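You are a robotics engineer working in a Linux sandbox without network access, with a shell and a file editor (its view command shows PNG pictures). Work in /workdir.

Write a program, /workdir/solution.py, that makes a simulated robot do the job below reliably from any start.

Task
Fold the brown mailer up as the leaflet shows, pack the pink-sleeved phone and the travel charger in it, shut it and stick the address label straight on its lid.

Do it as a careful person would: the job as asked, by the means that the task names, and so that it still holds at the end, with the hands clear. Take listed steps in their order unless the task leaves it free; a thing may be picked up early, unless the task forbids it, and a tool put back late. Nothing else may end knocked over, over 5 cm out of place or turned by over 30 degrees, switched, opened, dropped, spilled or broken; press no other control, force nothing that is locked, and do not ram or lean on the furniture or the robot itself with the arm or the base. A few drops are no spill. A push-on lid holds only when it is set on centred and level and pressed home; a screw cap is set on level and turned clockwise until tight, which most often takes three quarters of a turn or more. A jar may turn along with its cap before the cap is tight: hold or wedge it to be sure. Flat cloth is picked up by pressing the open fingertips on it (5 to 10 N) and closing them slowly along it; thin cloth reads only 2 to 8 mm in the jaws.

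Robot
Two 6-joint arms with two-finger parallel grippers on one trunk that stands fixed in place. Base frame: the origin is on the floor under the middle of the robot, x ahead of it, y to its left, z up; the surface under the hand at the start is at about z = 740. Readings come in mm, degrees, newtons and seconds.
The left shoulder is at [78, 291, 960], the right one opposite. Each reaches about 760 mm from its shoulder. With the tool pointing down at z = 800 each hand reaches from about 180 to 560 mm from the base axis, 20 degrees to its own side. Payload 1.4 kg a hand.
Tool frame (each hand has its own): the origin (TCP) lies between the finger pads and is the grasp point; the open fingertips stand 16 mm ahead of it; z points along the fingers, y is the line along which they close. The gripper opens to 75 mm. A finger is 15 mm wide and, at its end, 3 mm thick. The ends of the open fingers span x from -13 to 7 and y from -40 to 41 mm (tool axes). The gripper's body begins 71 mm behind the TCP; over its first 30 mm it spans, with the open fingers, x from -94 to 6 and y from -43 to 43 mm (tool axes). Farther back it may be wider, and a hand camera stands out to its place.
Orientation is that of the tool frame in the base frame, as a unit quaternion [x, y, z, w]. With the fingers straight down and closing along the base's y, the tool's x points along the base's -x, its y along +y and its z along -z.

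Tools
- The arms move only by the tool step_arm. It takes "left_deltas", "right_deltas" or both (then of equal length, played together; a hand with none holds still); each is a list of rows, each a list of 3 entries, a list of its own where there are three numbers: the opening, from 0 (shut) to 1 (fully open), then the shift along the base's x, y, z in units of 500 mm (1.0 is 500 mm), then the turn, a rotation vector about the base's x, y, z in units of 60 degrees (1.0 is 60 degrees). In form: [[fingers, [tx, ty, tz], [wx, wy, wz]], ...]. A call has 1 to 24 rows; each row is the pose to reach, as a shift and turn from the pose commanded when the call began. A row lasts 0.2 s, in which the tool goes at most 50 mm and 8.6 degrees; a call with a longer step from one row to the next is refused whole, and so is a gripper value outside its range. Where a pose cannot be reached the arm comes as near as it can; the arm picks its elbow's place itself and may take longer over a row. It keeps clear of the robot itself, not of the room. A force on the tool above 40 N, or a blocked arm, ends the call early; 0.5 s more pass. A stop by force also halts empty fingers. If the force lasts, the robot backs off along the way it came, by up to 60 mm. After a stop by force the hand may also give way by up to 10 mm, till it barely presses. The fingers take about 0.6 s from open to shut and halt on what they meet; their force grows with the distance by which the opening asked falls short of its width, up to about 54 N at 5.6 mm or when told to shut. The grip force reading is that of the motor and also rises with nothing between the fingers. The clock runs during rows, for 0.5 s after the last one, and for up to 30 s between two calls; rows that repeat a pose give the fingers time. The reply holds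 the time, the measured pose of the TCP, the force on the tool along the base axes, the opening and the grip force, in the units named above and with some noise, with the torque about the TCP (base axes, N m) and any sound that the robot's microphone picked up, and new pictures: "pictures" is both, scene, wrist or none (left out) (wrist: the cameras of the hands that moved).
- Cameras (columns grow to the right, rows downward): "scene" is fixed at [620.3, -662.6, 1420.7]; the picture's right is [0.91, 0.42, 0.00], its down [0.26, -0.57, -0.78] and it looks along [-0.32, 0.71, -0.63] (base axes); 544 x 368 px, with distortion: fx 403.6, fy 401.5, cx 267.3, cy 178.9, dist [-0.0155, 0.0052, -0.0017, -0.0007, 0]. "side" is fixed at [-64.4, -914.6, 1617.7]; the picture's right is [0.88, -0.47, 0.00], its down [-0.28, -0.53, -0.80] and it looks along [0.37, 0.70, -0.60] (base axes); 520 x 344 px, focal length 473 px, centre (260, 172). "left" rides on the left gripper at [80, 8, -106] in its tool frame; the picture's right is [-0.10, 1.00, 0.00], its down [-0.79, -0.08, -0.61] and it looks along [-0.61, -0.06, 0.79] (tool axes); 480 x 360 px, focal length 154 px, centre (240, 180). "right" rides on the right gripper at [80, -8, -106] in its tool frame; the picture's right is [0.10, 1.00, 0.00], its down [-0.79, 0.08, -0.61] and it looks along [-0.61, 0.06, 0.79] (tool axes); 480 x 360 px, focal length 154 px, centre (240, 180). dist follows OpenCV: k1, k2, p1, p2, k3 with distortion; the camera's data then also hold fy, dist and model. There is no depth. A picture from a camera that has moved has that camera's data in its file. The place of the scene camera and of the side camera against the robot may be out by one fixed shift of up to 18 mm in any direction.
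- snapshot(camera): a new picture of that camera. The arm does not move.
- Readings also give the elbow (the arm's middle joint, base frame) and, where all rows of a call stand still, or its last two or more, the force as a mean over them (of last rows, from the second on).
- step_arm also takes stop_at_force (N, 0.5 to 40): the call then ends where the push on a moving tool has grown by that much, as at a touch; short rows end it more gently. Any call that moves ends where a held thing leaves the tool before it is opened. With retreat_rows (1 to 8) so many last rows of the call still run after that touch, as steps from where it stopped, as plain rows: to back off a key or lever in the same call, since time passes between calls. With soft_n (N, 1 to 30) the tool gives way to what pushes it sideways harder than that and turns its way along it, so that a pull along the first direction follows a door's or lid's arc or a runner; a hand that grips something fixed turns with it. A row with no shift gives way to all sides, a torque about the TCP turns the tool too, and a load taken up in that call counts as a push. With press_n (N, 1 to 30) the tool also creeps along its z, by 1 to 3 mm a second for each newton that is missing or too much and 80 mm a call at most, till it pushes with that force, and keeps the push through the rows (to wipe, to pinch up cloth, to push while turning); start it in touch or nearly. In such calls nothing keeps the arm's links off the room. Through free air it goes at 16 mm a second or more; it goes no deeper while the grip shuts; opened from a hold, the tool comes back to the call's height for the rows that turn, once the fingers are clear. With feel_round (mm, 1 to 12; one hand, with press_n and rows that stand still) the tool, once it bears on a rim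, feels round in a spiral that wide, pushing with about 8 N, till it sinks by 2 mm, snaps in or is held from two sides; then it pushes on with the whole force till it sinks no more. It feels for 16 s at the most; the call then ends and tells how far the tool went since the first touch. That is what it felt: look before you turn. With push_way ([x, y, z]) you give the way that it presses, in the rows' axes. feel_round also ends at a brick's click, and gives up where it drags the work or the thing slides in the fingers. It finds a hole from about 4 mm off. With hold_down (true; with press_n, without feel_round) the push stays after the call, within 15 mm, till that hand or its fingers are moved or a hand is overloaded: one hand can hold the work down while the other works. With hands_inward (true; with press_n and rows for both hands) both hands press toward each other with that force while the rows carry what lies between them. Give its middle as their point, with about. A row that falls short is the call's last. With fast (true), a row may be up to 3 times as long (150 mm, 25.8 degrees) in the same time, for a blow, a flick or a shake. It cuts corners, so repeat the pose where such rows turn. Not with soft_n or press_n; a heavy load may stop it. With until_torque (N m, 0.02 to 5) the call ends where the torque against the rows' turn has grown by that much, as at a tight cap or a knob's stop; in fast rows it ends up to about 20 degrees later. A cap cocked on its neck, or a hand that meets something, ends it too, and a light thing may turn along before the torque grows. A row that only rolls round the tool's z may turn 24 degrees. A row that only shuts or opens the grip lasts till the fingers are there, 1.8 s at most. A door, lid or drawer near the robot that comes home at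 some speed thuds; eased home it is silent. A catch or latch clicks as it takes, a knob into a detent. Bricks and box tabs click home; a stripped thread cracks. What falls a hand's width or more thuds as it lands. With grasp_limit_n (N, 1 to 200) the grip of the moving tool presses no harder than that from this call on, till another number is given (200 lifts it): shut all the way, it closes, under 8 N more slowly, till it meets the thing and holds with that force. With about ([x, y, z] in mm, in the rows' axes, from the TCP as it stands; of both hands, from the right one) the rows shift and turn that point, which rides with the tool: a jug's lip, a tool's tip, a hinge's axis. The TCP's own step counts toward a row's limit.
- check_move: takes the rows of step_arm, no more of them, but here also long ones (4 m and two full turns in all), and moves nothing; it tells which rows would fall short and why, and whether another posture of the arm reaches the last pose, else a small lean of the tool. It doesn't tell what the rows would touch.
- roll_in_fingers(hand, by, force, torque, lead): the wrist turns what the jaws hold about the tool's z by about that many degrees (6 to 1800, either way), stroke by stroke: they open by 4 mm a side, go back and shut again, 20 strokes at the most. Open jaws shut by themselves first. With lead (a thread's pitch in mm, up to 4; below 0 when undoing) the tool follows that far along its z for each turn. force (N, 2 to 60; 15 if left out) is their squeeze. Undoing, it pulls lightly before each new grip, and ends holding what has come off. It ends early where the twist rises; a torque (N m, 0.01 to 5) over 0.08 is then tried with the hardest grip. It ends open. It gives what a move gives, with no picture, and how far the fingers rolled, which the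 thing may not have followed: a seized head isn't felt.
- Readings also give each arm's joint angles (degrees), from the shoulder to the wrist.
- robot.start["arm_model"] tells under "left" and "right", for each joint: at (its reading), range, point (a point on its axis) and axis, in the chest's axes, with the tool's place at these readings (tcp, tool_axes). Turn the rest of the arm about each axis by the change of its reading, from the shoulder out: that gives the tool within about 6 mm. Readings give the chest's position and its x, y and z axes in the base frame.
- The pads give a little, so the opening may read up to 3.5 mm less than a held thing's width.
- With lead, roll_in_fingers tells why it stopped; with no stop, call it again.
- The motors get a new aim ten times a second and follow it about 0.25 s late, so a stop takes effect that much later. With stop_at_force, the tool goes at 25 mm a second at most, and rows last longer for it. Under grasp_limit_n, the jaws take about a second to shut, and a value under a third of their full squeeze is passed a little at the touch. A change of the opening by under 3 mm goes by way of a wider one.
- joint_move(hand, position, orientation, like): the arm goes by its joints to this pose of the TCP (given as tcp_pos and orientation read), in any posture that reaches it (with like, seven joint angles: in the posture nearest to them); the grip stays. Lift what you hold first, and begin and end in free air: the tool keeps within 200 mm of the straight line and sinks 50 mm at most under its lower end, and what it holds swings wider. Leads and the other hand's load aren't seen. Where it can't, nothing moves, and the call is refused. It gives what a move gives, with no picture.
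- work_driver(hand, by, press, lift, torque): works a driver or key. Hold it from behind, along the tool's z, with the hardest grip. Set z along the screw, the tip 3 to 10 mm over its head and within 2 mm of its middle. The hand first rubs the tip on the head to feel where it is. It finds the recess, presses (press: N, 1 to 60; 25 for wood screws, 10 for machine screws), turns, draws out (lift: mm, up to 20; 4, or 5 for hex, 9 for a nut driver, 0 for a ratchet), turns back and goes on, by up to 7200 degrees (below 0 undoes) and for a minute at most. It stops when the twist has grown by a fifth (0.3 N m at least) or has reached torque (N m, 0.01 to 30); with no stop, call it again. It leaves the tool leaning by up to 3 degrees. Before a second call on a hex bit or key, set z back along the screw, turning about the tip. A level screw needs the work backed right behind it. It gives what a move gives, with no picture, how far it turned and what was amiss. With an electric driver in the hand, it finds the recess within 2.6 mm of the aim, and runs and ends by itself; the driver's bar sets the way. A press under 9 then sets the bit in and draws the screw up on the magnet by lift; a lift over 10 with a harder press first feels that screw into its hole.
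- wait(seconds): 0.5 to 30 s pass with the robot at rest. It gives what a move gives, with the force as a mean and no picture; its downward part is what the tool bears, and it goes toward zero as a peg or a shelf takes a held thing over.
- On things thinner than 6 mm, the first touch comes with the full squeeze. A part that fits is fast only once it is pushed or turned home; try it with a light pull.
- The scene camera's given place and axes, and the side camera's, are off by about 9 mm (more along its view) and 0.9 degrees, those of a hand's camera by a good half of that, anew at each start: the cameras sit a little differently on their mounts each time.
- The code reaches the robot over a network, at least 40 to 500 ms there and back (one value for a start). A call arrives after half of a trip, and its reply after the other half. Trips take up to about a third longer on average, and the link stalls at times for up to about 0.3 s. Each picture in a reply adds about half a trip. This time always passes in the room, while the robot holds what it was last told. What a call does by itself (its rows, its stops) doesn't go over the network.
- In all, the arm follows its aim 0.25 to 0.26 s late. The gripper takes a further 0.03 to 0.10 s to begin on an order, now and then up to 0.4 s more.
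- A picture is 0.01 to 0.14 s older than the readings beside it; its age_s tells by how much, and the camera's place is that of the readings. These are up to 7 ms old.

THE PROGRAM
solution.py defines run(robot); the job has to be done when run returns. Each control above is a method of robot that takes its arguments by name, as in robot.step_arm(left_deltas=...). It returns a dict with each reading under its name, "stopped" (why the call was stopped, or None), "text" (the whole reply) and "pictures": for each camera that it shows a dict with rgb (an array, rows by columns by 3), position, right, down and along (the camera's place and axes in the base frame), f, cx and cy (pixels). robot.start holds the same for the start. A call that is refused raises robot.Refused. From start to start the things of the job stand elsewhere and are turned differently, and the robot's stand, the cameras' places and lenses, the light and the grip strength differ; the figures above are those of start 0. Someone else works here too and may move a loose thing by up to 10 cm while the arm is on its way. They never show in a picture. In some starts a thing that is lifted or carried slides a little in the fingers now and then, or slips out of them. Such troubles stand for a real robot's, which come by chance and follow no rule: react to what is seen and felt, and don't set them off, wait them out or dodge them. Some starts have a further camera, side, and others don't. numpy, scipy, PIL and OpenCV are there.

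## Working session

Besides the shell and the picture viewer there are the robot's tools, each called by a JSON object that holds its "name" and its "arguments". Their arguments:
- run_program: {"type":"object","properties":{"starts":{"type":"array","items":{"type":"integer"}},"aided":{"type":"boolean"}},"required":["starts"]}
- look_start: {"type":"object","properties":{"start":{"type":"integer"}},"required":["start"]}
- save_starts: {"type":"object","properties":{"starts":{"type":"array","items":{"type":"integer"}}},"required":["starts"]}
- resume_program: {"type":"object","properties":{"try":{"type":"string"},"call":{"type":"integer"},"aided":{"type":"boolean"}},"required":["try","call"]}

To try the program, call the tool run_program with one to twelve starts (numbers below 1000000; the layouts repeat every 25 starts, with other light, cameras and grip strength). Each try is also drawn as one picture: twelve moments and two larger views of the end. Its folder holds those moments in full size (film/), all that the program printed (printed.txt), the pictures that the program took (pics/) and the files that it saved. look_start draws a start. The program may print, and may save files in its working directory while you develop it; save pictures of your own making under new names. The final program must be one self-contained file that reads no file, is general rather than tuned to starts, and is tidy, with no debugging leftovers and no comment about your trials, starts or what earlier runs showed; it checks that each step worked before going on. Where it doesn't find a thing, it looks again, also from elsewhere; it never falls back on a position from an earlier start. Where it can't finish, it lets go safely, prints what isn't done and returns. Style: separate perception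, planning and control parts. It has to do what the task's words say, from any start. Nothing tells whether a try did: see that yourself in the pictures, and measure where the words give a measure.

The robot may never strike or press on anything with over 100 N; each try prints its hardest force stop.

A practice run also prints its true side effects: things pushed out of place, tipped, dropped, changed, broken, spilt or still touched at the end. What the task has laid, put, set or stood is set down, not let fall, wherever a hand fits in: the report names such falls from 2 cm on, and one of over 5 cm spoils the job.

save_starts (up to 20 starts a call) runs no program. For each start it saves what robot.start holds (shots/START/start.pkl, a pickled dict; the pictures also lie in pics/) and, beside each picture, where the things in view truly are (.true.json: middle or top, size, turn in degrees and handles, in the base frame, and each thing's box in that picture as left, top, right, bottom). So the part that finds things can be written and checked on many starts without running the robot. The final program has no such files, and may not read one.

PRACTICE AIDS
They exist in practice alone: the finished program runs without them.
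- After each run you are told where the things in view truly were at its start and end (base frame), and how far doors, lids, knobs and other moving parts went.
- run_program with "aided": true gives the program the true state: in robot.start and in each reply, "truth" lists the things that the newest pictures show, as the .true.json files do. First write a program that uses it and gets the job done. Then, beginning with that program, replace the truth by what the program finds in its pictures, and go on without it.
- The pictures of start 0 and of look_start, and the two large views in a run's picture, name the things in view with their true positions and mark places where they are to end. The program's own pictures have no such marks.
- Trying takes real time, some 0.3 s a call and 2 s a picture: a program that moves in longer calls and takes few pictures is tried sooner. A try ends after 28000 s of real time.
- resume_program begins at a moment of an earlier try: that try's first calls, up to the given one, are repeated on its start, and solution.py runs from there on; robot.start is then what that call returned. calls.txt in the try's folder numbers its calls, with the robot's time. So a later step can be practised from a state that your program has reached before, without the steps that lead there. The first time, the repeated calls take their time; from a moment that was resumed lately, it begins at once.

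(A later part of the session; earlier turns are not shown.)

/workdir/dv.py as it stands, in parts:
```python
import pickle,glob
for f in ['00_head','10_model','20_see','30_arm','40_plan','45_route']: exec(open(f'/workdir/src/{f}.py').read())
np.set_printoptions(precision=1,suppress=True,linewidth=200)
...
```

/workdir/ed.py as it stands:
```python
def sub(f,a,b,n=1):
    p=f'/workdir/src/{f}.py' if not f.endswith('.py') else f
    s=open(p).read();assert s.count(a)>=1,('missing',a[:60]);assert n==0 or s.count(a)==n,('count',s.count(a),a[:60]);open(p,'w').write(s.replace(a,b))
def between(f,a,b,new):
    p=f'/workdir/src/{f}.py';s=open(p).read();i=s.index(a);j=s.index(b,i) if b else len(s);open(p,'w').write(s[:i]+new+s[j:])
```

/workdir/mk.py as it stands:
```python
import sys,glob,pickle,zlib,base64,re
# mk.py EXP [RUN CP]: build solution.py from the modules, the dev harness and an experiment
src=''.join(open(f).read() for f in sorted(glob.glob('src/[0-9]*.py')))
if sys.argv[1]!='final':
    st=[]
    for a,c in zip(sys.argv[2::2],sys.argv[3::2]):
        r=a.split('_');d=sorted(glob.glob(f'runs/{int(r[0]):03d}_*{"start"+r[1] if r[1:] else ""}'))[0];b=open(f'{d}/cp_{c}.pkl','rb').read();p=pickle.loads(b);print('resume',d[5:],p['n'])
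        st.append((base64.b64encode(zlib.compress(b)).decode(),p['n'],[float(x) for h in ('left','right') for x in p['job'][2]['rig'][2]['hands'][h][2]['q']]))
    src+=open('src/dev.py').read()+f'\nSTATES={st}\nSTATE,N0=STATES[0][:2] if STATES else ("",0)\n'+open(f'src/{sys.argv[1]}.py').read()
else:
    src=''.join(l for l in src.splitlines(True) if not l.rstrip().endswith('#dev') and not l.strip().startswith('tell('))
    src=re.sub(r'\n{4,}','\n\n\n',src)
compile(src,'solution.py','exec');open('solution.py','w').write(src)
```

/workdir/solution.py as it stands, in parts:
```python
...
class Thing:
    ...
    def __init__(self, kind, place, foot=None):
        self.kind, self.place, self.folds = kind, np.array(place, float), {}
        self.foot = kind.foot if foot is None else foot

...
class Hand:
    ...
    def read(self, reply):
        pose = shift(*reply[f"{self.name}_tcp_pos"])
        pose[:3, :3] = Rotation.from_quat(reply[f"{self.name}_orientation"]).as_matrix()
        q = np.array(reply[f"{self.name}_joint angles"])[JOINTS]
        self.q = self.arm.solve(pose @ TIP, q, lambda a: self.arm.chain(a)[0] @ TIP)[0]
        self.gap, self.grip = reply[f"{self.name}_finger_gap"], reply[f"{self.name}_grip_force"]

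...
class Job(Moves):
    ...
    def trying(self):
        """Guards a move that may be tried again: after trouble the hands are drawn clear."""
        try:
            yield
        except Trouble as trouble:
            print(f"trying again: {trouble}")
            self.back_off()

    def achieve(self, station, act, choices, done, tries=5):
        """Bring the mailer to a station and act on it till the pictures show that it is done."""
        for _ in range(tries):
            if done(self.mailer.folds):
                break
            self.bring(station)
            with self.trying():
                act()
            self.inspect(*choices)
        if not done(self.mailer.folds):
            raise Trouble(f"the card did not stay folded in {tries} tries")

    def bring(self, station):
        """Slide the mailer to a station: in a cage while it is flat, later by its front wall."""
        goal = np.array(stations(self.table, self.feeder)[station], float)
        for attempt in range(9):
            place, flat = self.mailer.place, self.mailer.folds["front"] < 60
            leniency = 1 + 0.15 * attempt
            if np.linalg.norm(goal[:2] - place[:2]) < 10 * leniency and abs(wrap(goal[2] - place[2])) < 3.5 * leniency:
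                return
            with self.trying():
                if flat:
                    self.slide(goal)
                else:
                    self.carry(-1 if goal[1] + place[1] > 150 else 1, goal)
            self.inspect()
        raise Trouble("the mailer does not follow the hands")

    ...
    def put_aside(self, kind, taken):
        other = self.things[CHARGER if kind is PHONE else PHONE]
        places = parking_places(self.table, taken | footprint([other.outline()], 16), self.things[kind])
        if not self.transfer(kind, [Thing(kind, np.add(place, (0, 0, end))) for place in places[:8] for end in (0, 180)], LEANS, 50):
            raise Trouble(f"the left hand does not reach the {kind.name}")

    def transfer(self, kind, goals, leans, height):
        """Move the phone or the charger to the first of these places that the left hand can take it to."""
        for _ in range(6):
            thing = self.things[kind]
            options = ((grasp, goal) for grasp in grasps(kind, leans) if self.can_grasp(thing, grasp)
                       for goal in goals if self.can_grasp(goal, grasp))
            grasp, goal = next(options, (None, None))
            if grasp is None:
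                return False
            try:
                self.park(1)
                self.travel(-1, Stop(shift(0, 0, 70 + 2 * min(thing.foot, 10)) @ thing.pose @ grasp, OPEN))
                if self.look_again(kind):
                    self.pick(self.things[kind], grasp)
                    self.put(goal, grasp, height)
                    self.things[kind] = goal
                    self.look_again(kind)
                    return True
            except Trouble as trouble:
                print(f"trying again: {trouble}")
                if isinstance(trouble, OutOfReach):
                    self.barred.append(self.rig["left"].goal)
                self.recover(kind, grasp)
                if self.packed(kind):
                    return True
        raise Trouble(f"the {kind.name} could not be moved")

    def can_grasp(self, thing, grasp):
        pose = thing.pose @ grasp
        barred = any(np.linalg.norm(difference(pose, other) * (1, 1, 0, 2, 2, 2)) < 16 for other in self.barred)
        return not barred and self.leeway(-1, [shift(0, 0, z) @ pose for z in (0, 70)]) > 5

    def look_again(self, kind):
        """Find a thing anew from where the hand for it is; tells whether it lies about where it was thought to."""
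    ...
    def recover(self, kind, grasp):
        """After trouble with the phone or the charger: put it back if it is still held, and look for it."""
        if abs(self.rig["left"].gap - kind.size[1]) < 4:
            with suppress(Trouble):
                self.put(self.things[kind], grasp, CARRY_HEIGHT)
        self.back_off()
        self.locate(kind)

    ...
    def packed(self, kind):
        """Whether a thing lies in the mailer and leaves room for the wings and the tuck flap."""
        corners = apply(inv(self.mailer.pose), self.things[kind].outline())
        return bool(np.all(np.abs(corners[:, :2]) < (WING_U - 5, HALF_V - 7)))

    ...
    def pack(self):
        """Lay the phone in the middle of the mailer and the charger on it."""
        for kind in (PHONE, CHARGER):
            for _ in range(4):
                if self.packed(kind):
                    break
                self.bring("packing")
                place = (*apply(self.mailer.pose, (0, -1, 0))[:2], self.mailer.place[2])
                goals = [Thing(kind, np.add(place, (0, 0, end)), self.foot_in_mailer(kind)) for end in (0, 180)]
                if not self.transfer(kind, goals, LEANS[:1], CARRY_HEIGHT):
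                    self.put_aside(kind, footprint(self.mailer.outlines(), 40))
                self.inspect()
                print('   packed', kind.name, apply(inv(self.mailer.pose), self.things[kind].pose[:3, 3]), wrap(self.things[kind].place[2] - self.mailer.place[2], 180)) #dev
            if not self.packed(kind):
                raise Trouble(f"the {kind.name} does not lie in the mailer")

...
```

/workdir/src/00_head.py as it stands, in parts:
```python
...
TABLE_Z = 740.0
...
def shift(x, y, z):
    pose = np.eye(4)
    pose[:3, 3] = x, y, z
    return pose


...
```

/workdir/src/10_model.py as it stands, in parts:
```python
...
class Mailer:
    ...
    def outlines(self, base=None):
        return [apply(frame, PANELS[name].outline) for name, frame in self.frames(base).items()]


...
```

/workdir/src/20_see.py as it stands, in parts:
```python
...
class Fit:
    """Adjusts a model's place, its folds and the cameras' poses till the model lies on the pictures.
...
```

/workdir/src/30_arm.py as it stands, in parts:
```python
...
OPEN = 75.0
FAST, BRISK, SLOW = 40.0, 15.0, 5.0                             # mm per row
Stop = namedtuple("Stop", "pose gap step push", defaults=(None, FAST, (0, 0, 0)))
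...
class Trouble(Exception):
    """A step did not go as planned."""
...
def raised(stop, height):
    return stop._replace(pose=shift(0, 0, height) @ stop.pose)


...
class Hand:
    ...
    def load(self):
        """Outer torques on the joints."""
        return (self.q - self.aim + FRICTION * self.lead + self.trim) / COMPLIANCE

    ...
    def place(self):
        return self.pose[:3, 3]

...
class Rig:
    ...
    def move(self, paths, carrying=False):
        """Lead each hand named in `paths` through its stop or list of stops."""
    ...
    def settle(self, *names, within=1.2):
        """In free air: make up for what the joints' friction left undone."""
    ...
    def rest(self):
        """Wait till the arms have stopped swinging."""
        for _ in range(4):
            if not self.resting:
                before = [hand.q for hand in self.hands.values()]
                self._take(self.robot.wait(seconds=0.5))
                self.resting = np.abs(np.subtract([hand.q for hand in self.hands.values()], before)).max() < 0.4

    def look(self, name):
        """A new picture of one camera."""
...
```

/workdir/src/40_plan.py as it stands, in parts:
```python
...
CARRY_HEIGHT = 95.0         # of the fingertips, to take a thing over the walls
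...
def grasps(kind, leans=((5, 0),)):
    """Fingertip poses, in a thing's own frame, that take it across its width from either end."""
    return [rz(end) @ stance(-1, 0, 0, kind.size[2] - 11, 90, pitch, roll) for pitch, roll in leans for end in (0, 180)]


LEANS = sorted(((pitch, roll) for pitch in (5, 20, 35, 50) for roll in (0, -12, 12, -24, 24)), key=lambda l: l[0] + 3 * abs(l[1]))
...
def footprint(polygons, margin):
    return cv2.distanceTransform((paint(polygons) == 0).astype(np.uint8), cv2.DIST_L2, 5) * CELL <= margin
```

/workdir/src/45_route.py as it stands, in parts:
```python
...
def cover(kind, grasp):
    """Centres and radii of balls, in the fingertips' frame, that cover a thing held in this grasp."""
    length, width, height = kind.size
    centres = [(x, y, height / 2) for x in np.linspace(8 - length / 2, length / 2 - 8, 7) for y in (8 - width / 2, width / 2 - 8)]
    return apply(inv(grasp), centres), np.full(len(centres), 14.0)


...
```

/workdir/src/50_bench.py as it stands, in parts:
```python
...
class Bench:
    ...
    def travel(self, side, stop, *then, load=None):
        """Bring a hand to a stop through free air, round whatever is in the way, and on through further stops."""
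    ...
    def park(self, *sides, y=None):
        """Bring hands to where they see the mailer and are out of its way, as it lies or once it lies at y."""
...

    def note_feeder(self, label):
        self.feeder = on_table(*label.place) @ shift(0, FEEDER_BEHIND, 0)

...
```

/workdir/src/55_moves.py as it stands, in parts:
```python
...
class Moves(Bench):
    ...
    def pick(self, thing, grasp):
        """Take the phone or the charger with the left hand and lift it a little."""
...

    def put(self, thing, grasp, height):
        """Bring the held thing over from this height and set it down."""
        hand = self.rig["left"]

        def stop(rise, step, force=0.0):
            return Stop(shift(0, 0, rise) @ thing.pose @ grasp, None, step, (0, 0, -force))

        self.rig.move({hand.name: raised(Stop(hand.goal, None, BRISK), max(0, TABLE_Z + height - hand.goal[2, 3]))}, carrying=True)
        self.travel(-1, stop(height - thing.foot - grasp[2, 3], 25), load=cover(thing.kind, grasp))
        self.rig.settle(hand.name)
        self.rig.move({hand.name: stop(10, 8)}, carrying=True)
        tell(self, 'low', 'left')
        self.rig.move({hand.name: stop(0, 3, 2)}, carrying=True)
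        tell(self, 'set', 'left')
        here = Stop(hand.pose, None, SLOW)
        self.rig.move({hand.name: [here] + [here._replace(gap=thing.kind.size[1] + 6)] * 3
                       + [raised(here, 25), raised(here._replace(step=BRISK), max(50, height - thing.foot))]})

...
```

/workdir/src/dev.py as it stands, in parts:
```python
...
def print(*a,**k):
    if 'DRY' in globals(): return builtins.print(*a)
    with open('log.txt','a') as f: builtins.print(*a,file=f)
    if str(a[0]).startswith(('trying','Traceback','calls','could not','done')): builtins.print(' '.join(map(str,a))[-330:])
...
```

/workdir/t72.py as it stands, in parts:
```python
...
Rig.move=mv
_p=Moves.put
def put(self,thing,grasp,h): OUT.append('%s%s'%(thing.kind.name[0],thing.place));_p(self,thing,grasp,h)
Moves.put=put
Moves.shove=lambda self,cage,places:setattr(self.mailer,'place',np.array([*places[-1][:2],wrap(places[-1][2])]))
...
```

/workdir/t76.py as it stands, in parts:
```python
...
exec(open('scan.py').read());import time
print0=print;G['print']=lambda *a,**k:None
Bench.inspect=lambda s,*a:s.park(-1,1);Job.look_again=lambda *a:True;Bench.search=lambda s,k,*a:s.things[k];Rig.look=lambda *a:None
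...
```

```bash
cd /workdir && cat > t77.py <<'E'
# jumps of things with no hand near
import pickle,sys,glob,numpy as np
np.set_printoptions(precision=0,suppress=True)
for run in sys.argv[1:]:
  for f in sorted(glob.glob(f'runs/{int(run):03d}_start*/log.pkl')):
    L=pickle.load(open(f,'rb'));last={};near={}
    for e in L:
        o=e['o']
        if 'left_tcp_pos' not in o: continue
        H=[np.array(o[h+'_tcp_pos']) for h in('left','right')]
        for n,(c,_) in last.items(): near[n]=min(near.get(n,1e9),*[np.linalg.norm((h-c)*(1,1,3)) for h in H])
        for t in o.get('truth') or []:
            if t['name'] in('brown mailer','pink-sleeved phone','travel charger','label feeder'):
                n=t['name'];c=np.array(t['centre'])
                if n in last and np.linalg.norm(c-last[n][0])>12 and near[n]>(260 if 'mailer' in n else 70) and c[2]>700 and not(n!='brown mailer' and np.linalg.norm(c[:2]-last['brown mailer'][0][:2])<80): print(f[5:-8],n,last[n][1],e['n'],e['tag'],last[n][0],c-last[n][0],'near',round(near[n]))
                if n not in last or np.any(c!=last[n][0]) or e['f']=='snapshot': last[n]=(c,e['n']);near[n]=min(np.linalg.norm((h-c)*(1,1,3)) for h in H)
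E
python3 t77.py 82 89 81 78 77
```

```text
082_start44 pink-sleeved phone 0 47  [331. 246. 748.] [ 2. 62.  1.] near 111
082_start44 pink-sleeved phone 47 48  [333. 308. 749.] [ 1. 27.  0.] near 124
082_start6 pink-sleeved phone 0 52 grip [535. 202. 748.] [-2.  1. 30.] near 74
082_start6 pink-sleeved phone 52 53 grip [533. 203. 778.] [-1.  0. 12.] near 72
082_start6 pink-sleeved phone 53 54 grip [532. 203. 790.] [-130.  183.    0.] near 74
089_start36 pink-sleeved phone 80 334 lifted [382. 502. 749.] [-4. 59.  0.] near 114
089_start36 brown mailer 402 420 grip [399.  21. 741.] [-20. -27.   0.] near 350
089_start36 brown mailer 420 421 grip [379.  -6. 741.] [-34. -70.  14.] near 327
089_start36 brown mailer 421 422 grip [345. -76. 755.] [11. -9. -8.] near 304
081_start11 travel charger 75 367 set [477. 459. 749.] [-68. -29.   0.] near 113
081_start24 travel charger 0 26  [489. 174. 749.] [-26.  55.   0.] near 213
081_start24 travel charger 26 28  [463. 229. 749.] [-12.  27.   0.] near 237
078_start11 travel charger 0 60 set [437. 301. 749.] [-25.  60.   0.] near 188
078_start16 brown mailer 370 374 near [355. 186. 816.] [ -1. -74.  -2.] near 261
078_start16 brown mailer 374 379 near [354. 112. 814.] [ -8. -14. -73.] near 280
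078_start24 travel charger 64 65 grip [490. 172. 780.] [  1.   2. -31.] near 73
078_start8 pink-sleeved phone 45 47  [416. 338. 749.] [-23. -60.   0.] near 248
077_start10 brown mailer 378 382 open [357. 126. 818.] [ -5. 152.  -3.] near 281
077_start10 brown mailer 383 387 open [353. 279. 816.] [-11. -35.  -6.] near 278
077_start17 brown mailer 354 356 open [335. -45. 802.] [  4. -21. -61.] near 313
077_start19 brown mailer 350 352 open [356. 134. 812.] [ 0.  8. 21.] near 281
077_start19 brown mailer 353 354 open [356. 143. 833.] [-3. 38. 33.] near 305
077_start19 brown mailer 359 363 open [345. 140. 819.] [ -9. -17. -76.] near 285
077_start19 brown mailer 416 420 open [344. 125. 814.] [ 23. -16. -20.] near 298
077_start8 brown mailer 288 289 level [386.  31. 763.] [  3.   0. -22.] near 289
077_start8 brown mailer 324 328 open [366. -84. 803.] [  5. -22. -62.] near 319
```

```bash
cd /workdir && cat src/20_see.py
```

```text
# ============================================================================ perception

MAT_TINT = np.array([-0.52, -0.16])     # log(R/G), log(B/G) once grey is neutral
CARD_TINT = np.array([0.17, -0.26])
PINK_TINT = np.array([0.36, 0.05])
SEEN_FINGERTIPS = np.array([[6.9, -39.2, 16.0], [6.9, 39.2, 16.0]])    # open gripper, tool frame
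CELL = 4.0                              # the table is mapped on a grid of this pitch
GRID = np.stack(np.meshgrid(np.arange(100, 900, CELL), np.arange(-760, 760, CELL), indexing="ij"), -1)


def ramp(values, zero, one):
    return np.clip((values - zero) / (one - zero), 0, 1).astype(np.float32)


class View:
    """One picture with its camera's pose, and how much each pixel looks like each material."""

    def __init__(self, name, picture):
        self.name = name
        self.rgb = np.ascontiguousarray(picture["rgb"])
        self.height, self.width = self.rgb.shape[:2]
        self.focal = np.array([picture["f"], picture.get("fy", picture["f"])], float)
        self.centre = np.array([picture["cx"], picture["cy"]], float) - 0.5
        self.dist = np.array(picture.get("dist", np.zeros(5)), float)
        self.pose = shift(*picture["position"])
        axes = np.column_stack([picture["right"], picture["down"], picture["along"]])
        self.pose[:3, :3] = Rotation.from_matrix(axes).as_matrix()
        self.pivot = self.pose[:3, 3].copy()
        self.slack = np.array([12.0] * 3 + [0.9] * 3)
        self._classify()

    def _classify(self):
        smooth = cv2.GaussianBlur(self.rgb.astype(np.float32), (0, 0), 0.7) + 2
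        tint = np.log(smooth[..., [0, 2]] / smooth[..., 1:2])
        green = (tint[..., 0] < -0.4) & (np.abs(tint[..., 1] + 0.15) < 0.2) & (smooth[..., 1] > 45)
        seen = green.sum() > 1500
        self.tint = tint - (np.median(tint[green], axis=0) - MAT_TINT if seen else (-0.05, 0.0))
        self.light = smooth[..., 1] / (np.percentile(smooth[..., 1][green], 70) if seen else 125.0)
        self.red = self.rgb[..., 0].astype(np.float32)
        self.card = ramp(np.linalg.norm(self.tint - CARD_TINT, axis=-1), 0.24, 0.12)
        self.pink = ramp(np.linalg.norm((self.tint - PINK_TINT) * (0.8, 1.2), axis=-1), 0.22, 0.11)
        self.pale = ramp(self.tint[..., 0], -0.15, -0.03) * ramp(self.tint[..., 1], -0.15, -0.07) * ramp(self.light, 0.45, 0.65)
        self.mat = ramp(self.tint[..., 0], -0.17, -0.33) * ramp(self.tint[..., 1], 0.1, 0.0)
        grey = ramp(np.linalg.norm(self.tint, axis=-1), 0.2, 0.1)
        self.white = grey * ramp(self.light, 0.6, 0.9)
        self.dark = ramp(self.light, 0.95, 0.75) * ramp(self.tint[..., 1], -0.06, 0.02) * ramp(self.tint[..., 0], 0.2, 0.1)
        self.backdrop = np.maximum(self.mat, self.white)

    def pixels(self, local):
        xy = local[..., :2] / np.maximum(local[..., 2:], 1e-3)
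        if self.dist.any():
            k1, k2, p1, p2, k3 = self.dist
            x, y = np.moveaxis(np.clip(xy, -1.5, 1.5), -1, 0)
            r2 = x * x + y * y
            gain = 1 + r2 * (k1 + r2 * (k2 + r2 * k3))
            xy = np.stack([x * gain + 2 * p1 * x * y + p2 * (r2 + 2 * x * x),
                           y * gain + p1 * (r2 + 2 * y * y) + 2 * p2 * x * y], -1)
        return xy * self.focal + self.centre

    def project(self, points, pose=None):
        return self.pixels(apply(inv(self.pose if pose is None else pose), points))

    def sees(self, points, margin=2):
        local = apply(inv(self.pose), points)
        px = self.pixels(local)
        return (local[..., 2] > 10) & (px >= margin).all(-1) & (px < np.array([self.width, self.height]) - margin - 1).all(-1)

    def sample(self, image, pixels):
        pixels = np.clip(pixels, -1e4, 1e4).astype(np.float32)
        grid = pixels if pixels.ndim == 3 else pixels[None]
        values = cv2.remap(image.astype(np.float32), grid[..., 0], grid[..., 1], cv2.INTER_LINEAR)
        return values if pixels.ndim == 3 else values[0]

    def from_above(self, image, height=0.0):
        """The image laid on the table's grid, as if all that it shows were at this height."""
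        points = np.dstack([GRID, np.full(GRID.shape[:2], TABLE_Z + height)])
        return self.sample(image, self.project(points)) * self.sees(points)

    def fill(self, mask, polygon, value=1):
        """Paint a polygon given in space, cut off at the camera."""
        local = apply(inv(self.pose), polygon)
        kept = []
        for a, b in zip(local, np.roll(local, -1, axis=0)):
            if a[2] > 8:
                kept.append(a)
            if (a[2] > 8) != (b[2] > 8):
                kept.append(a + (b - a) * (8 - a[2]) / (b[2] - a[2]))
        if len(kept) > 2:
            cv2.fillPoly(mask, [np.round(self.pixels(np.array(kept)) * 16).astype(np.int32)], value, shift=4)

    def cover(self, mailer):
        """Mask of the pixels where the model puts card."""
        mask = np.zeros((self.height, self.width), np.uint8)
        for name, frame in mailer.frames().items():
            self.fill(mask, apply(frame, PANELS[name].outline))
            for hole in PANELS[name].holes:
                self.fill(mask, apply(frame, hole), 0)
        return mask


class Contour:
    """Points of a model's silhouette in one view, matched to the picture's edges."""

    def __init__(self, view, model, reach):
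        self.view, self.parts, pixels, normals = view, [], [], []
        frames = model.frames()
        for name, local, outward, along in self.rim(model):
            points = apply(frames[name], local)
            px = view.project(points)
            normal = unit(view.project(points + along) - px)[:, ::-1] * (1, -1)
            normal *= np.sign(np.sum(normal * (view.project(points + outward) - px), -1, keepdims=True))
            keep = view.sees(points) & self.exposed(px, normal)
            self.parts.append((name, local[keep]))
            pixels.append(px[keep])
            normals.append(normal[keep])
        self.normals = np.vstack(normals)
        self.edges, self.found = self._search(np.vstack(pixels), reach)

    def exposed(self, pixels, normals):
        return True

    def _search(self, pixels, reach):
        view, count = self.view, len(pixels)
        if count == 0:
            return pixels, np.zeros(0, bool)
        steps = np.arange(-reach - 4, reach + 5)
        line = pixels[:, None] + steps[None, :, None] * self.normals[:, None]
        inside, outside = view.sample(self.inside, line), view.sample(self.outside, line)
        score = (inside[:, 1:-7] + inside[:, 2:-6]) / 2 * np.maximum(outside[:, 6:-2], outside[:, 8:])
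        steps = steps[4:-4]
        best = np.argmax(score * (1 - 0.4 * np.abs(steps) / reach), axis=1)
        found = score[np.arange(count), best] > 0.55
        fine = steps[best][:, None] + np.arange(-3, 3.01, 0.25)
        red = view.sample(view.red, pixels[:, None] + fine[..., None] * self.normals[:, None])
        drop = np.abs(red[:, 4:] - red[:, :-4])
        weight = np.maximum(drop - 0.7 * drop.max(1, keepdims=True), 0) + 1e-6
        offset = np.sum(weight * fine[:, 2:-2], 1) / weight.sum(1)
        return pixels + offset[:, None] * self.normals, found

    def points(self, frames):
        return np.vstack([apply(frames[name], local) for name, local in self.parts])

    def gaps(self, frames, pose):
        """Distance in pixels from each matched model point to its edge."""
        return np.sum((self.view.project(self.points(frames), pose) - self.edges) * self.normals, -1)[self.found]


class MailerContour(Contour):
    def rim(self, mailer):
        view = self.view
        self.inside, self.outside, self.cover = view.card, view.backdrop, view.cover(mailer)
        for name, frame in mailer.frames().items():
            panel = PANELS[name]
            outward = panel.normals @ frame[:3, :3].T
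            to_camera = unit(view.pose[:3, 3] - apply(frame, panel.points))
            lit_rim = (np.sum(to_camera * outward, -1) > 0) & (outward[:, 2] > 0.5)
            face = np.sign(to_camera @ frame[:3, 2]) * np.where(lit_rim, -1, 1)
            yield name, panel.points + np.outer(face, (0, 0, CARD / 2)), outward, np.cross(frame[:3, 2], outward)

    def exposed(self, pixels, normals):
        return self.view.sample(self.cover, pixels + 2.2 * normals) < 0.3


class ThingContour(Contour):
    """The rim of a thing's top face, which is brighter than its sides."""

    def rim(self, thing):
        view, pose = self.view, thing.pose
        length, width, height = thing.kind.size
        corners = rectangle(length, width) + (0, 0, height)
        red = cv2.GaussianBlur(view.red, (0, 0), 0.8) + 1
        bright = ramp(red / cv2.dilate(red, np.ones((9, 9))), 0.66, 0.8)
        around = [1 - bright, view.card, view.mat] + [view.pink] * (thing.kind is CHARGER)
        self.inside, self.outside = bright * (view.pale if thing.kind is PHONE else view.white), np.max(around, axis=0)
        for a, b in zip(corners, np.roll(corners, -1, axis=0)):
            along = pose[:3, :3] @ unit(b - a)
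            yield "body", np.linspace(a + 7 * unit(b - a), b - 7 * unit(b - a), 20), np.cross(along, (0, 0, 1)), along


class Fit:
    """Adjusts a model's place, its folds and the cameras' poses till the model lies on the pictures.

    place_slack, fold_slack and each view's slack are the expected errors of the starting values.
    """

    def __init__(self, views, model, place_slack=(5, 5, 2), fold_slack=None, reaches=(20, 12, 7, 4, 3)):
        self.views, self.start = views, model
        self.names = list(fold_slack or {})
        self.poses = [view.pose for view in views]
        self.slack = np.concatenate([place_slack, [fold_slack[n] for n in self.names]] + [v.slack for v in views])
        self.slack = np.maximum(self.slack, 1e-3)
        state = np.zeros(len(self.slack))
        contour = MailerContour if isinstance(model, Mailer) else ThingContour
        for reach in reaches:
            self._adopt(state)
            self.contours = [contour(view, self.model, reach) for view in views]
            state = self._improve(state, max(0.6, reach / 5))
        self._adopt(state)
        gaps = self._gaps(state)
        self.inliers = int(np.sum(np.abs(gaps) < 1.5))
        self.share = self.inliers / max(len(gaps), 1)
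        self.found = self.inliers / max(sum(len(c.found) for c in self.contours), 1)
        self.fold_doubt = dict(zip(self.names, self.doubt[3:]))

    def _unpack(self, state):
        model = self.start.copy()
        model.place += state[:3]
        for name, change in zip(self.names, state[3:]):
            model.folds[name] += change
        errors = state[3 + len(self.names):].reshape(-1, 6)
        return model, [nudge(e, v.pivot) @ pose for e, v, pose in zip(errors, self.views, self.poses)]

    def _adopt(self, state):
        self.model, poses = self._unpack(state)
        for view, pose in zip(self.views, poses):
            view.pose = pose

    def _gaps(self, state):
        model, poses = self._unpack(state)
        frames = model.frames()
        return np.concatenate([c.gaps(frames, pose) for c, pose in zip(self.contours, poses)])

    def _improve(self, state, scale):
        gaps = self._gaps(state)
        slope = np.column_stack([(self._gaps(state + step) - gaps) / 0.05 for step in 0.05 * np.eye(len(state))])
        change = np.zeros(len(state))
        for width in scale * np.array([4, 3, 2, 1.5, 1, 1]):
            weight = 1 / (1 + ((gaps + slope @ change) / width) ** 2) ** 2 / (2.5 * scale) ** 2
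            hessian = slope.T @ (slope * weight[:, None]) + np.diag(self.slack ** -2)
            change = -np.linalg.solve(hessian, slope.T @ (weight * gaps) + state / self.slack ** 2)
        self.covariance = np.linalg.inv(hessian)
        self.doubt = np.sqrt(np.diag(self.covariance))
        return state + change


def hidden(eye, points, frames):
    """Which of the points lie behind a panel."""
    behind = np.zeros(len(points), bool)
    for name, frame in frames.items():
        a, b = apply(inv(frame), eye), apply(inv(frame), points)
        crossing = (a[2] * b[:, 2] < 0) & (np.abs(b[:, 2]) > CARD / 2)
        behind[crossing] |= PANELS[name].covers(a + (b[crossing] - a) * (a[2] / (a[2] - b[crossing, 2:])))
    return behind


def likeness(view, mailer):
    """How well the picture shows the mailer so folded: its edges where they belong, and card nowhere else."""
    frames, eye = mailer.frames(), view.pose[:3, 3]
    points, along = [], []
    for name, frame in frames.items():
        free = PANELS[name].points[:, 1] > 0.1
        points.append(apply(frame, PANELS[name].points[free]))
        along.append(np.cross(frame[:3, 2], PANELS[name].normals[free] @ frame[:3, :3].T))
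    points, along = np.vstack(points), np.vstack(along)
    keep = view.sees(points, 4) & ~hidden(eye, points, frames)
    if not keep.any():
        return 0.0
    px = view.project(points[keep])
    tangent = view.project(points[keep] + along[keep]) - px
    scale = np.linalg.norm(points[keep] - eye, axis=1) / view.focal[0]
    line = px[:, None] + np.arange(-2, 2.1, 1)[:, None] * (unit(tangent)[:, None, ::-1] * (1, -1))
    shade = np.log(view.sample(view.red, line) + 8)
    edges = ramp(np.abs(shade[:, 2:] - shade[:, :-2]).max(1), 0.04, 0.2) - 0.45
    edges *= view.sample(view.card, line).max(1) * np.minimum(np.linalg.norm(tangent, axis=1) * scale, 1)
    area = np.sum(view.cover(mailer) * (view.card - view.backdrop))
    return float(edges.sum() + area * np.sum((eye - mailer.pose[:3, 3]) ** 2) / view.focal[0] ** 2 / 120)


def read_fold(views, mailer, choices):
    """The mailer with that one of these sets of folds which fits the pictures best."""
    return max((mailer.copy(folds) for folds in choices), key=lambda trial: sum(likeness(view, trial) for view in views))


def read_mailer(views, mailer, choices):
    """Fit of the mailer near where it is thought to be, with the best of each list of folds."""
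    for _ in range(3):
        slack = {name: 5 for name, angle in mailer.folds.items() if angle and name[0] not in ("top", "inner")}
        fit = Fit(views, mailer, (12, 12, 5), slack)
        mailer = Mailer(fit.model.place, mailer.folds)
        read = fit.model
        for folds in choices:
            read = read_fold(views, read, [{}] + folds)
        changes = {name: angle for name, angle in read.folds.items() if abs(angle - fit.model.folds[name]) > 9}
        if not changes:
            break
        mailer = mailer.copy(changes)
    return fit


def cells(points):
    """Row and column of points on the table's grid."""
    return np.clip(np.round((np.asarray(points)[..., :2] - GRID[0, 0]) / CELL).astype(int), 0, np.array(GRID.shape[:2]) - 1)


def paint(polygons, mask=None, origin=GRID[0, 0]):
    mask = np.zeros(GRID.shape[:2], np.float32) if mask is None else mask
    for polygon in polygons:
        cv2.fillPoly(mask, [np.round((polygon[:, 1::-1] - origin[::-1]) / CELL * 16).astype(np.int32)], 1, shift=4)
    return mask


def stencil(polygons, yaw, ring=0):
    """Weights that average over these polygons, turned by yaw, less the average over a ring of cells round them."""
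    half = int(np.linalg.norm(np.vstack(polygons), axis=1).max() / CELL) + ring + 2
    mask = paint([apply(rz(yaw), p) for p in polygons], np.zeros((2 * half + 1,) * 2, np.float32), np.full(2, -half * CELL))
    if not ring:
        return mask / mask.sum()
    around = cv2.dilate(mask, cv2.getStructuringElement(cv2.MORPH_ELLIPSE, (2 * ring + 1,) * 2)) - mask
    return mask / mask.sum() - around / around.sum()


def match(layers, yaws, allowed=True):
    """The place (x, y, yaw) at which the layers' stencils cover most of their images, and that score.

    A layer is (image on the table's grid, polygons, width of the ring round them).
    """
    best = (None, -np.inf)
    for yaw in yaws:
        score = sum(cv2.filter2D(image, -1, stencil(polygons, yaw, ring), borderType=cv2.BORDER_CONSTANT)
                    for image, polygons, ring in layers) * allowed
        cell = np.unravel_index(score.argmax(), score.shape)
        if score[cell] > best[1]:
            best = (np.array([*GRID[cell], yaw]), float(score[cell]))
    return best


def find_mailer(view, mailer, yaws=range(-180, 180, 6)):
    """Fit of the mailer, folded as given, wherever it lies in this view, or None."""
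    eye = view.pose[:3, 3]
    shadows = [apply(inv(mailer.pose), eye + (outline - eye) * (TABLE_Z - eye[2]) / (outline[:, 2:] - eye[2]))
               for outline in mailer.outlines()]
    place, _ = match([(view.from_above(view.card - view.mat), shadows, 5)], yaws)
    fit = Fit([view], Mailer(place, mailer.folds), (25, 25, 8), reaches=(12, 7, 4, 3, 3))
    return fit if fit.inliers > 50 and fit.share > 0.7 else None


def align(view, blank, reaches=(24, 16, 10, 6, 4, 3, 3)):
    """Correct a view's pose by the flat blank in it; returns the covariance of that pose, or None."""
    start = view.pose
    if view.name in HANDS:
        view.slack = np.array([10.0] * 3 + [4.0] * 3)
    for tilt in ((0, 0, 0), (5, 0, 0), (-5, 0, 0), (0, 5, 0), (0, -5, 0)):
        view.pose = start @ turn(tilt)
        fit = Fit([view], blank, (0, 0, 0), reaches=reaches)
        if fit.inliers > 70 and fit.share > 0.93 and fit.found > 0.45:
            return fit.covariance[3:, 3:]
    view.pose = start
    return None


def find_thing(view, kind, foot=None):
    """Fit of the phone, the charger or the label on its feeder wherever it lies in this view, or None."""
    height = (foot or kind.foot) + kind.size[2]
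    body = [rectangle(*kind.size[:2])]
    if kind is LABEL:
        feeder = [rectangle(20, 100, side * 48, FEEDER_BEHIND) for side in (-1, 1)] + [rectangle(110, 50, 0, 72)]
        layers = [(view.from_above(view.white, height), body, 3), (view.from_above(view.dark, height), feeder, 0)]
    elif foot:
        inside, around = (view.pale, view.card) if kind is PHONE else (view.white, view.card + view.pink)
        layers = [(view.from_above(inside - around, height), body, 2)]
    else:
        layers = [(view.from_above(getattr(view, kind.colour) - view.mat, height), body, 4)]
    place, score = match(layers, range(-180, 180 if kind is LABEL else 0, 10), GRID[..., 0] < 720)
    fit = Fit([view], Thing(kind, place, foot), (12, 12, 8), reaches=(8, 5, 3, 3))
    fit.score = score #dev
    return fit if score > (0.8 if kind is PHONE else 1.2) and fit.inliers > 50 else None


def shows(view, thing):
    """Whether the view shows a thing's colour where its top would be."""
    length, width, height = thing.kind.size
    points = [(x * length, y * width, height) for x in np.linspace(-0.4, 0.4, 7) for y in np.linspace(-0.1, 0.4, 7)]
    return view.sample(getattr(view, thing.kind.colour), view.project(apply(thing.pose, points))).mean() > 0.45


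def find_fingertips(views):
    """Pixels of both open fingertips: the dark spikes that stay put while the scene behind changes."""
    top, left, zoom = 120, 170, 6
    grey = np.median([view.rgb[top:top + 80, left:left + 140].mean(-1) for view in views], axis=0)
    large = cv2.resize(grey.astype(np.float32), None, fx=zoom, fy=zoom, interpolation=cv2.INTER_CUBIC)
    dark = large < (np.percentile(grey[55:], 8) + np.median(grey[:25])) / 2
    labels = cv2.connectedComponents(dark.astype(np.uint8))[1]
    tips = []
    for half in np.split(labels[-1], 2):
        rows, columns = np.nonzero(labels == np.bincount(half[half > 0], minlength=1).argmax())
        end = rows < rows.min() + 1.5 * zoom
        tips.append(((columns[end].mean() + 0.5) / zoom - 0.5 + left, rows.min() / zoom - 0.5 + top))
    return np.array(tips)


class Table:
    """Where the table is clear: its near and left edges, and each cell's distance from all that must stay put."""

    def __init__(self, views, blank, goods):
        mat = np.max([view.from_above(view.mat) * (np.linalg.norm(GRID - view.pose[:2, 3], axis=-1) < 1.8 * (view.pose[2, 3] - TABLE_Z))
                      for view in views], axis=0) > 0.6
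        ahead = mat[:, np.abs(GRID[0, :, 1]) < 280]
        self.edge = float(np.percentile(GRID[ahead.argmax(0), 0, 0], 35))
        beside = mat[np.abs(GRID[:, 0, 0] - self.edge - 90) < 50, ::-1]
        self.left = float(np.median(GRID[0, ::-1, 1][beside.argmax(1)]))
        loose = cv2.dilate(paint(blank.outlines() + [thing.outline() for thing in goods]), np.ones((9, 9))) > 0
        clear = (mat | loose | (GRID[..., 0] < self.edge + 16)) & (GRID[..., 0] > STAND_FRONT)
        clear = cv2.medianBlur(clear.astype(np.uint8), 5)
        self.room = cv2.distanceTransform(clear, cv2.DIST_L2, 5) * CELL
```

```bash
cd /workdir && cat > /tmp/e.py <<'E'
from ed import *
between('55_moves','    def put(self, thing, grasp, height):','        self.rig.move({hand.name: stop(10, 8)}','''    def bring_over(self, thing, grasp, height):
        """Carry the held thing, with the fingertips at this height, to above its place."""
        hand = self.rig["left"]
        above = Stop(shift(0, 0, height - thing.foot - grasp[2, 3]) @ thing.pose @ grasp, None, 25)
        self.rig.move({hand.name: raised(Stop(hand.goal, None, BRISK), max(0, TABLE_Z + height - hand.goal[2, 3]))}, carrying=True)
        self.travel(-1, above, load=cover(thing.kind, grasp))
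        self.rig.settle(hand.name)

    def set_down(self, thing, grasp, height):
        """Lower the held thing onto its place, let go and go back up to this height."""
        hand = self.rig["left"]

        def stop(rise, step, force=0.0):
            return Stop(shift(0, 0, rise) @ thing.pose @ grasp, None, step, (0, 0, -force))

''')
between('60_job','    def transfer(self','    def can_grasp','''    def transfer(self, kind, goals, leans, height):
        """Move the phone or the charger to the first of these places that the left hand can take it to."""
        for _ in range(4):
            thing = self.things[kind]
            options = ((grasp, goal) for grasp in grasps(kind, leans) if self.can_grasp(thing, grasp)
                       for goal in goals if self.can_grasp(goal, grasp))
            grasp, goal = next(options, (None, None))
            if grasp is None:
                return False
            try:
                self.park(1)
                self.travel(-1, Stop(shift(0, 0, 70 + 2 * min(thing.foot, 10)) @ thing.pose @ grasp, OPEN))
                if self.look_again(kind):
                    self.pick(self.things[kind], grasp)
                    self.bring_over(goal, grasp, height)
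                    if goal.foot:
                        self.confirm_mailer("right")
                    self.set_down(goal, grasp, height)
                    self.things[kind] = goal
                    self.look_again(kind)
                    return True
            except Trouble as trouble:
                if isinstance(trouble, OutOfReach):
                    self.barred.append(self.rig["left"].goal)
                self.recover(kind, grasp)
                raise
        raise Trouble(f"the {kind.name} is never where it was seen")

''')
sub('60_job','''                self.put(self.things[kind], grasp, CARRY_HEIGHT)
''','''                self.bring_over(self.things[kind], grasp, CARRY_HEIGHT)
                self.set_down(self.things[kind], grasp, CARRY_HEIGHT)
''')
sub('60_job','''            for _ in range(4):
                if self.packed(kind):''','''            for _ in range(6):
                if self.packed(kind):''')
sub('60_job','''                if not self.transfer(kind, goals, LEANS[:1], CARRY_HEIGHT):
                    self.put_aside(kind, footprint(self.mailer.outlines(), 40))
''','''                with self.trying():
                    if not self.transfer(kind, goals, LEANS[:1], CARRY_HEIGHT):
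                        self.put_aside(kind, footprint(self.mailer.outlines(), 40))
''')
sub('60_job','for attempt in range(9):','for attempt in range(10):')
sub('50_bench','    def note_feeder','''    def confirm_mailer(self, name):
        """Make sure with one hand's camera that the mailer still lies where it was seen."""
        fit = Fit([self.rig.look(name)], self.mailer, (12, 12, 5))
        print('   confirm', fit.model.place - self.mailer.place, fit.inliers, round(fit.share, 2)) #dev
        if fit.inliers < 40 or np.abs(fit.model.place - self.mailer.place).max() > 9:
            raise Trouble("the mailer is no longer where it was")

    def note_feeder''')
E
python3 /tmp/e.py; sed -i 's/^print0=print;G/Bench.confirm_mailer=lambda *a:None;print0=print;G/' t76.py; python3 t76.py 3 3; sed -i 's/^_p=Moves.put/Bench.confirm_mailer=lambda *a:None;_p=Moves.set_down/; s/^Moves.put=put/Moves.set_down=put/' t72.py; for s in 26 34; do grep -B4 -A3 "did not stay" runs/089_start$s/log.txt | cut -c1-190; echo; done
```

```text
[378 561 -92 479 459  45] L-0(4.5s) L-2(6.8s) m[15 l3 mv 7] 
[316. 381.   6. 389. 442.  86.] L-2(2.5s) L-2(5.0s) m[15 l3 mv 7] 
[ 450.  351. -179.  514.  353.  -67.] L-2(9.1s) L-1(8.6s) m[15 l3 mv 7] 
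CP 3 265
== fold the side walls t=800
edge l[-198. -5.1 4.4] e[-0.7 -1.5 2. ] F[4.9 0.5 -3.7] g45 | 394,-13,741 -91 t0 lbe=90
lifted l[-141.9 -12.4 88.3] e[19.9 -8.2 -1.6] F[-0.1 0.4 0.1] g44 | 
trying again: the finger did not stay on the flap's edge
FIT#290 [399.5 -13.1 -90.7] in541 sh0.96 fo0.74 d[ 5.5 -0.1 0.3] fw=80(86) rfe=80(87)
edge l[-198. -3.2 4.6] e[-0.7 0.5 2.1] F[6. 0.8 -4.6] g45 | 
lifted l[-146.1 -3.3 90.8] e[15.8 0.9 0.9] F[1.9 0.1 -2.1] g45 | 394,-14,741 -91 t0 low=34 lwt=29 liw=11
trying again: the finger did not stay on the flap's edge
FIT#316 [399.3 -13.2 -90.7] in544 sh0.95 fo0.73 d[5.3 0.8 0.3] fw=80(86) low=16(10) lwt=0(11) rfe=80(87)
up l[-143.6 -6.7 87. ] e[3.2 -1.2 0.7] F[0.5 0. 0.4] g75 | low=72 lwt=23 liw=7
over l[-102.9 -15.7 85.5] e[1.4 0.6 -0.6] F[0.3 -0.7 1. ] g75 | lfe=90 low=90 lwt=28 liw=10
--
p5 l[-98.5 -11. 62. ] e[-2.3 -3. 0.9] F[0.2 0.4 -5.5] g0 | lid=1 TAB u90.61 z1.36
p18 l[-97. -10.7 63.5] e[-0.8 -2.7 2.4] F[-0.1 0.3 -19.5] g0 |  TAB u90.71 z1.20
edge r[197.3 -8.6 2.4] e[0. -5. -0.1] F[-6.6 0.7 -2.7] g45 | 
lifted r[146.8 -10.2 85.7] e[-15.1 -6. -4.1] F[-1.6 -0.4 -0.7] g44 | row=30 rwt=33 riw=10
trying again: the finger did not stay on the flap's edge
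FIT#370 [400. -12.7 -91.2] in501 sh0.90 fo0.70 d[ 5. 1.3 -0.2] lwt=90(84) liw=90(95) rfe=80(87) row=14(8) rwt=0(13)
up r[143.8 -4.9 87.4] e[-3. 0.6 1.1] F[-0.7 0.1 -0. ] g73 | row=69 rwt=27 riw=7
over r[102.6 -14. 87.1] e[-1.7 2.3 1.1] F[-0.6 -0.7 -0.3] g73 | rfe=90 row=90

more l[-155. 58.6 -0.7] e[-3. -4.4 0.6] F[2.9 2.5 -2.8] g0 r[147.5 -60.6 0.3] e[-4.5 2.4 0.3] F[-1.4 2.1 -1.9] g0 | 395,51,742 -78 t0 
FIT#97 [394.5 46. -79.3] in440 sh0.97 fo0.67 d[-1.5 -4. -0.3]
edge r[125.1 -85. 4. ] e[0.6 -4.2 1.5] F[-7.4 0.6 -3.7] g45 | 396,50,741 -79 t0 
lifted r[84.2 -75.8 36.1] e[-31.7 5. 2.8] F[-0.1 -0.3 -0.1] g44 | rfe=2
trying again: the finger did not stay on the flap's edge
FIT#122 [394.6 46.1 -79.3] in474 sh0.98 fo0.73 d[-1.4 -3.9 -0.3]
edge r[125. -83.5 3.8] e[0.4 -2.7 1.3] F[-7.4 0.6 -3.6] g45 | 
lifted r[113.3 -82.7 32.4] e[-2.5 -1.9 -0.8] F[-5.8 0.2 -1.7] g45 | rfe=39
```

```bash
cd /workdir && cat > /tmp/e.py <<'E'
from ed import *
sub('20_see','''        self.fold_doubt = dict(zip(self.names, self.doubt[3:]))
''','')
sub('20_see','''        self.doubt = np.sqrt(np.diag(self.covariance))
''','')
sub('10_model','self.kind, self.place, self.folds = kind, np.array(place, float), {}','self.kind, self.place = kind, np.array(place, float)')
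E
python3 /tmp/e.py; python3 mk.py final; python3 - <<'E'
import ast,re,collections
s=open('/workdir/solution.py').read();t=ast.parse(s)
defs=[]
for n in ast.walk(t):
    if isinstance(n,(ast.FunctionDef,ast.ClassDef)): defs.append(n.name)
    if isinstance(n,ast.Name) and isinstance(n.ctx,ast.Store): defs.append(n.id)
    if isinstance(n,ast.Attribute) and isinstance(n.ctx,ast.Store): defs.append(n.attr)
loads=collections.Counter([n.id for n in ast.walk(t) if isinstance(n,ast.Name) and isinstance(n.ctx,ast.Load)]+[n.attr for n in ast.walk(t) if isinstance(n,ast.Attribute) and isinstance(n.ctx,ast.Load)])
print('never loaded',sorted({d for d in defs if not loads[d]}))
for f in ast.walk(t):
    if isinstance(f,ast.FunctionDef):
        st={n.id for n in ast.walk(f) if isinstance(n,ast.Name) and isinstance(n.ctx,ast.Store)}|{a.arg for a in f.args.args}
        ld={n.id for n in ast.walk(f) if isinstance(n,ast.Name) and isinstance(n.ctx,ast.Load)}
        u=st-ld-{'_','self'}
        if u: print(f.name,f.lineno,u)
import builtins
names={n.id for n in ast.walk(t) if isinstance(n,ast.Name) and isinstance(n.ctx,ast.Load)}
known=set(defs)|set(dir(builtins))|{a.arg for n in ast.walk(t) if isinstance(n,ast.arguments) for a in n.args+n.kwonlyargs+[x for x in(n.vararg,n.kwarg) if x]}|{a.asname or a.name for n in ast.walk(t) if isinstance(n,(ast.Import,ast.ImportFrom)) for a in n.names}|{n.name for n in ast.walk(t) if isinstance(n,ast.ExceptHandler)}
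print('undefined',names-known)
L=s.splitlines();print(len(L),'lines; long:',sum(len(l)>130 for l in L),max(map(len,L)))
print([l.strip() for l in L if 'print(' in l])
E
```

```text
never loaded ['_', '__doc__', '__getitem__', '__init__', 'run', 'yaw_of']
tuck_force 1062 {'lid'}
exposed 344 {'normals', 'pixels'}
calibrate 1447 {'misses'}
undefined set()
2317 lines; long: 9 147
['self.within[1] &= ~footprint([corners + share * heel for share in (0, 0.5, 1)], margin)', 'return (footprint([outline for place in self.places for outline in Mailer(place).outlines()], margin)', '| footprint([apply(tip, rectangle(4, 4)) for tip in tips], margin + 24))', 'def footprint(polygons, margin):', 'print(f"could not {name}: {trouble}")', 'print(f"trying again: {trouble}")', 'return (slide.swept(margin) | footprint(Mailer(places["sides"]).outlines(), margin + 18)', '| footprint(Mailer(places["back"]).outlines() + Mailer(places["ears"]).outlines(), margin + 4))', 'places = parking_places(self.table, taken | footprint([other.outline()], 16), self.things[kind])', 'self.put_aside(kind, footprint(self.mailer.outlines(), 40))', 'print("Not done: " + "; ".join(name for name, _ in Job.STEPS[number:]) + ".")', 'print("The mailer is folded, packed, shut and labelled.")']
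```

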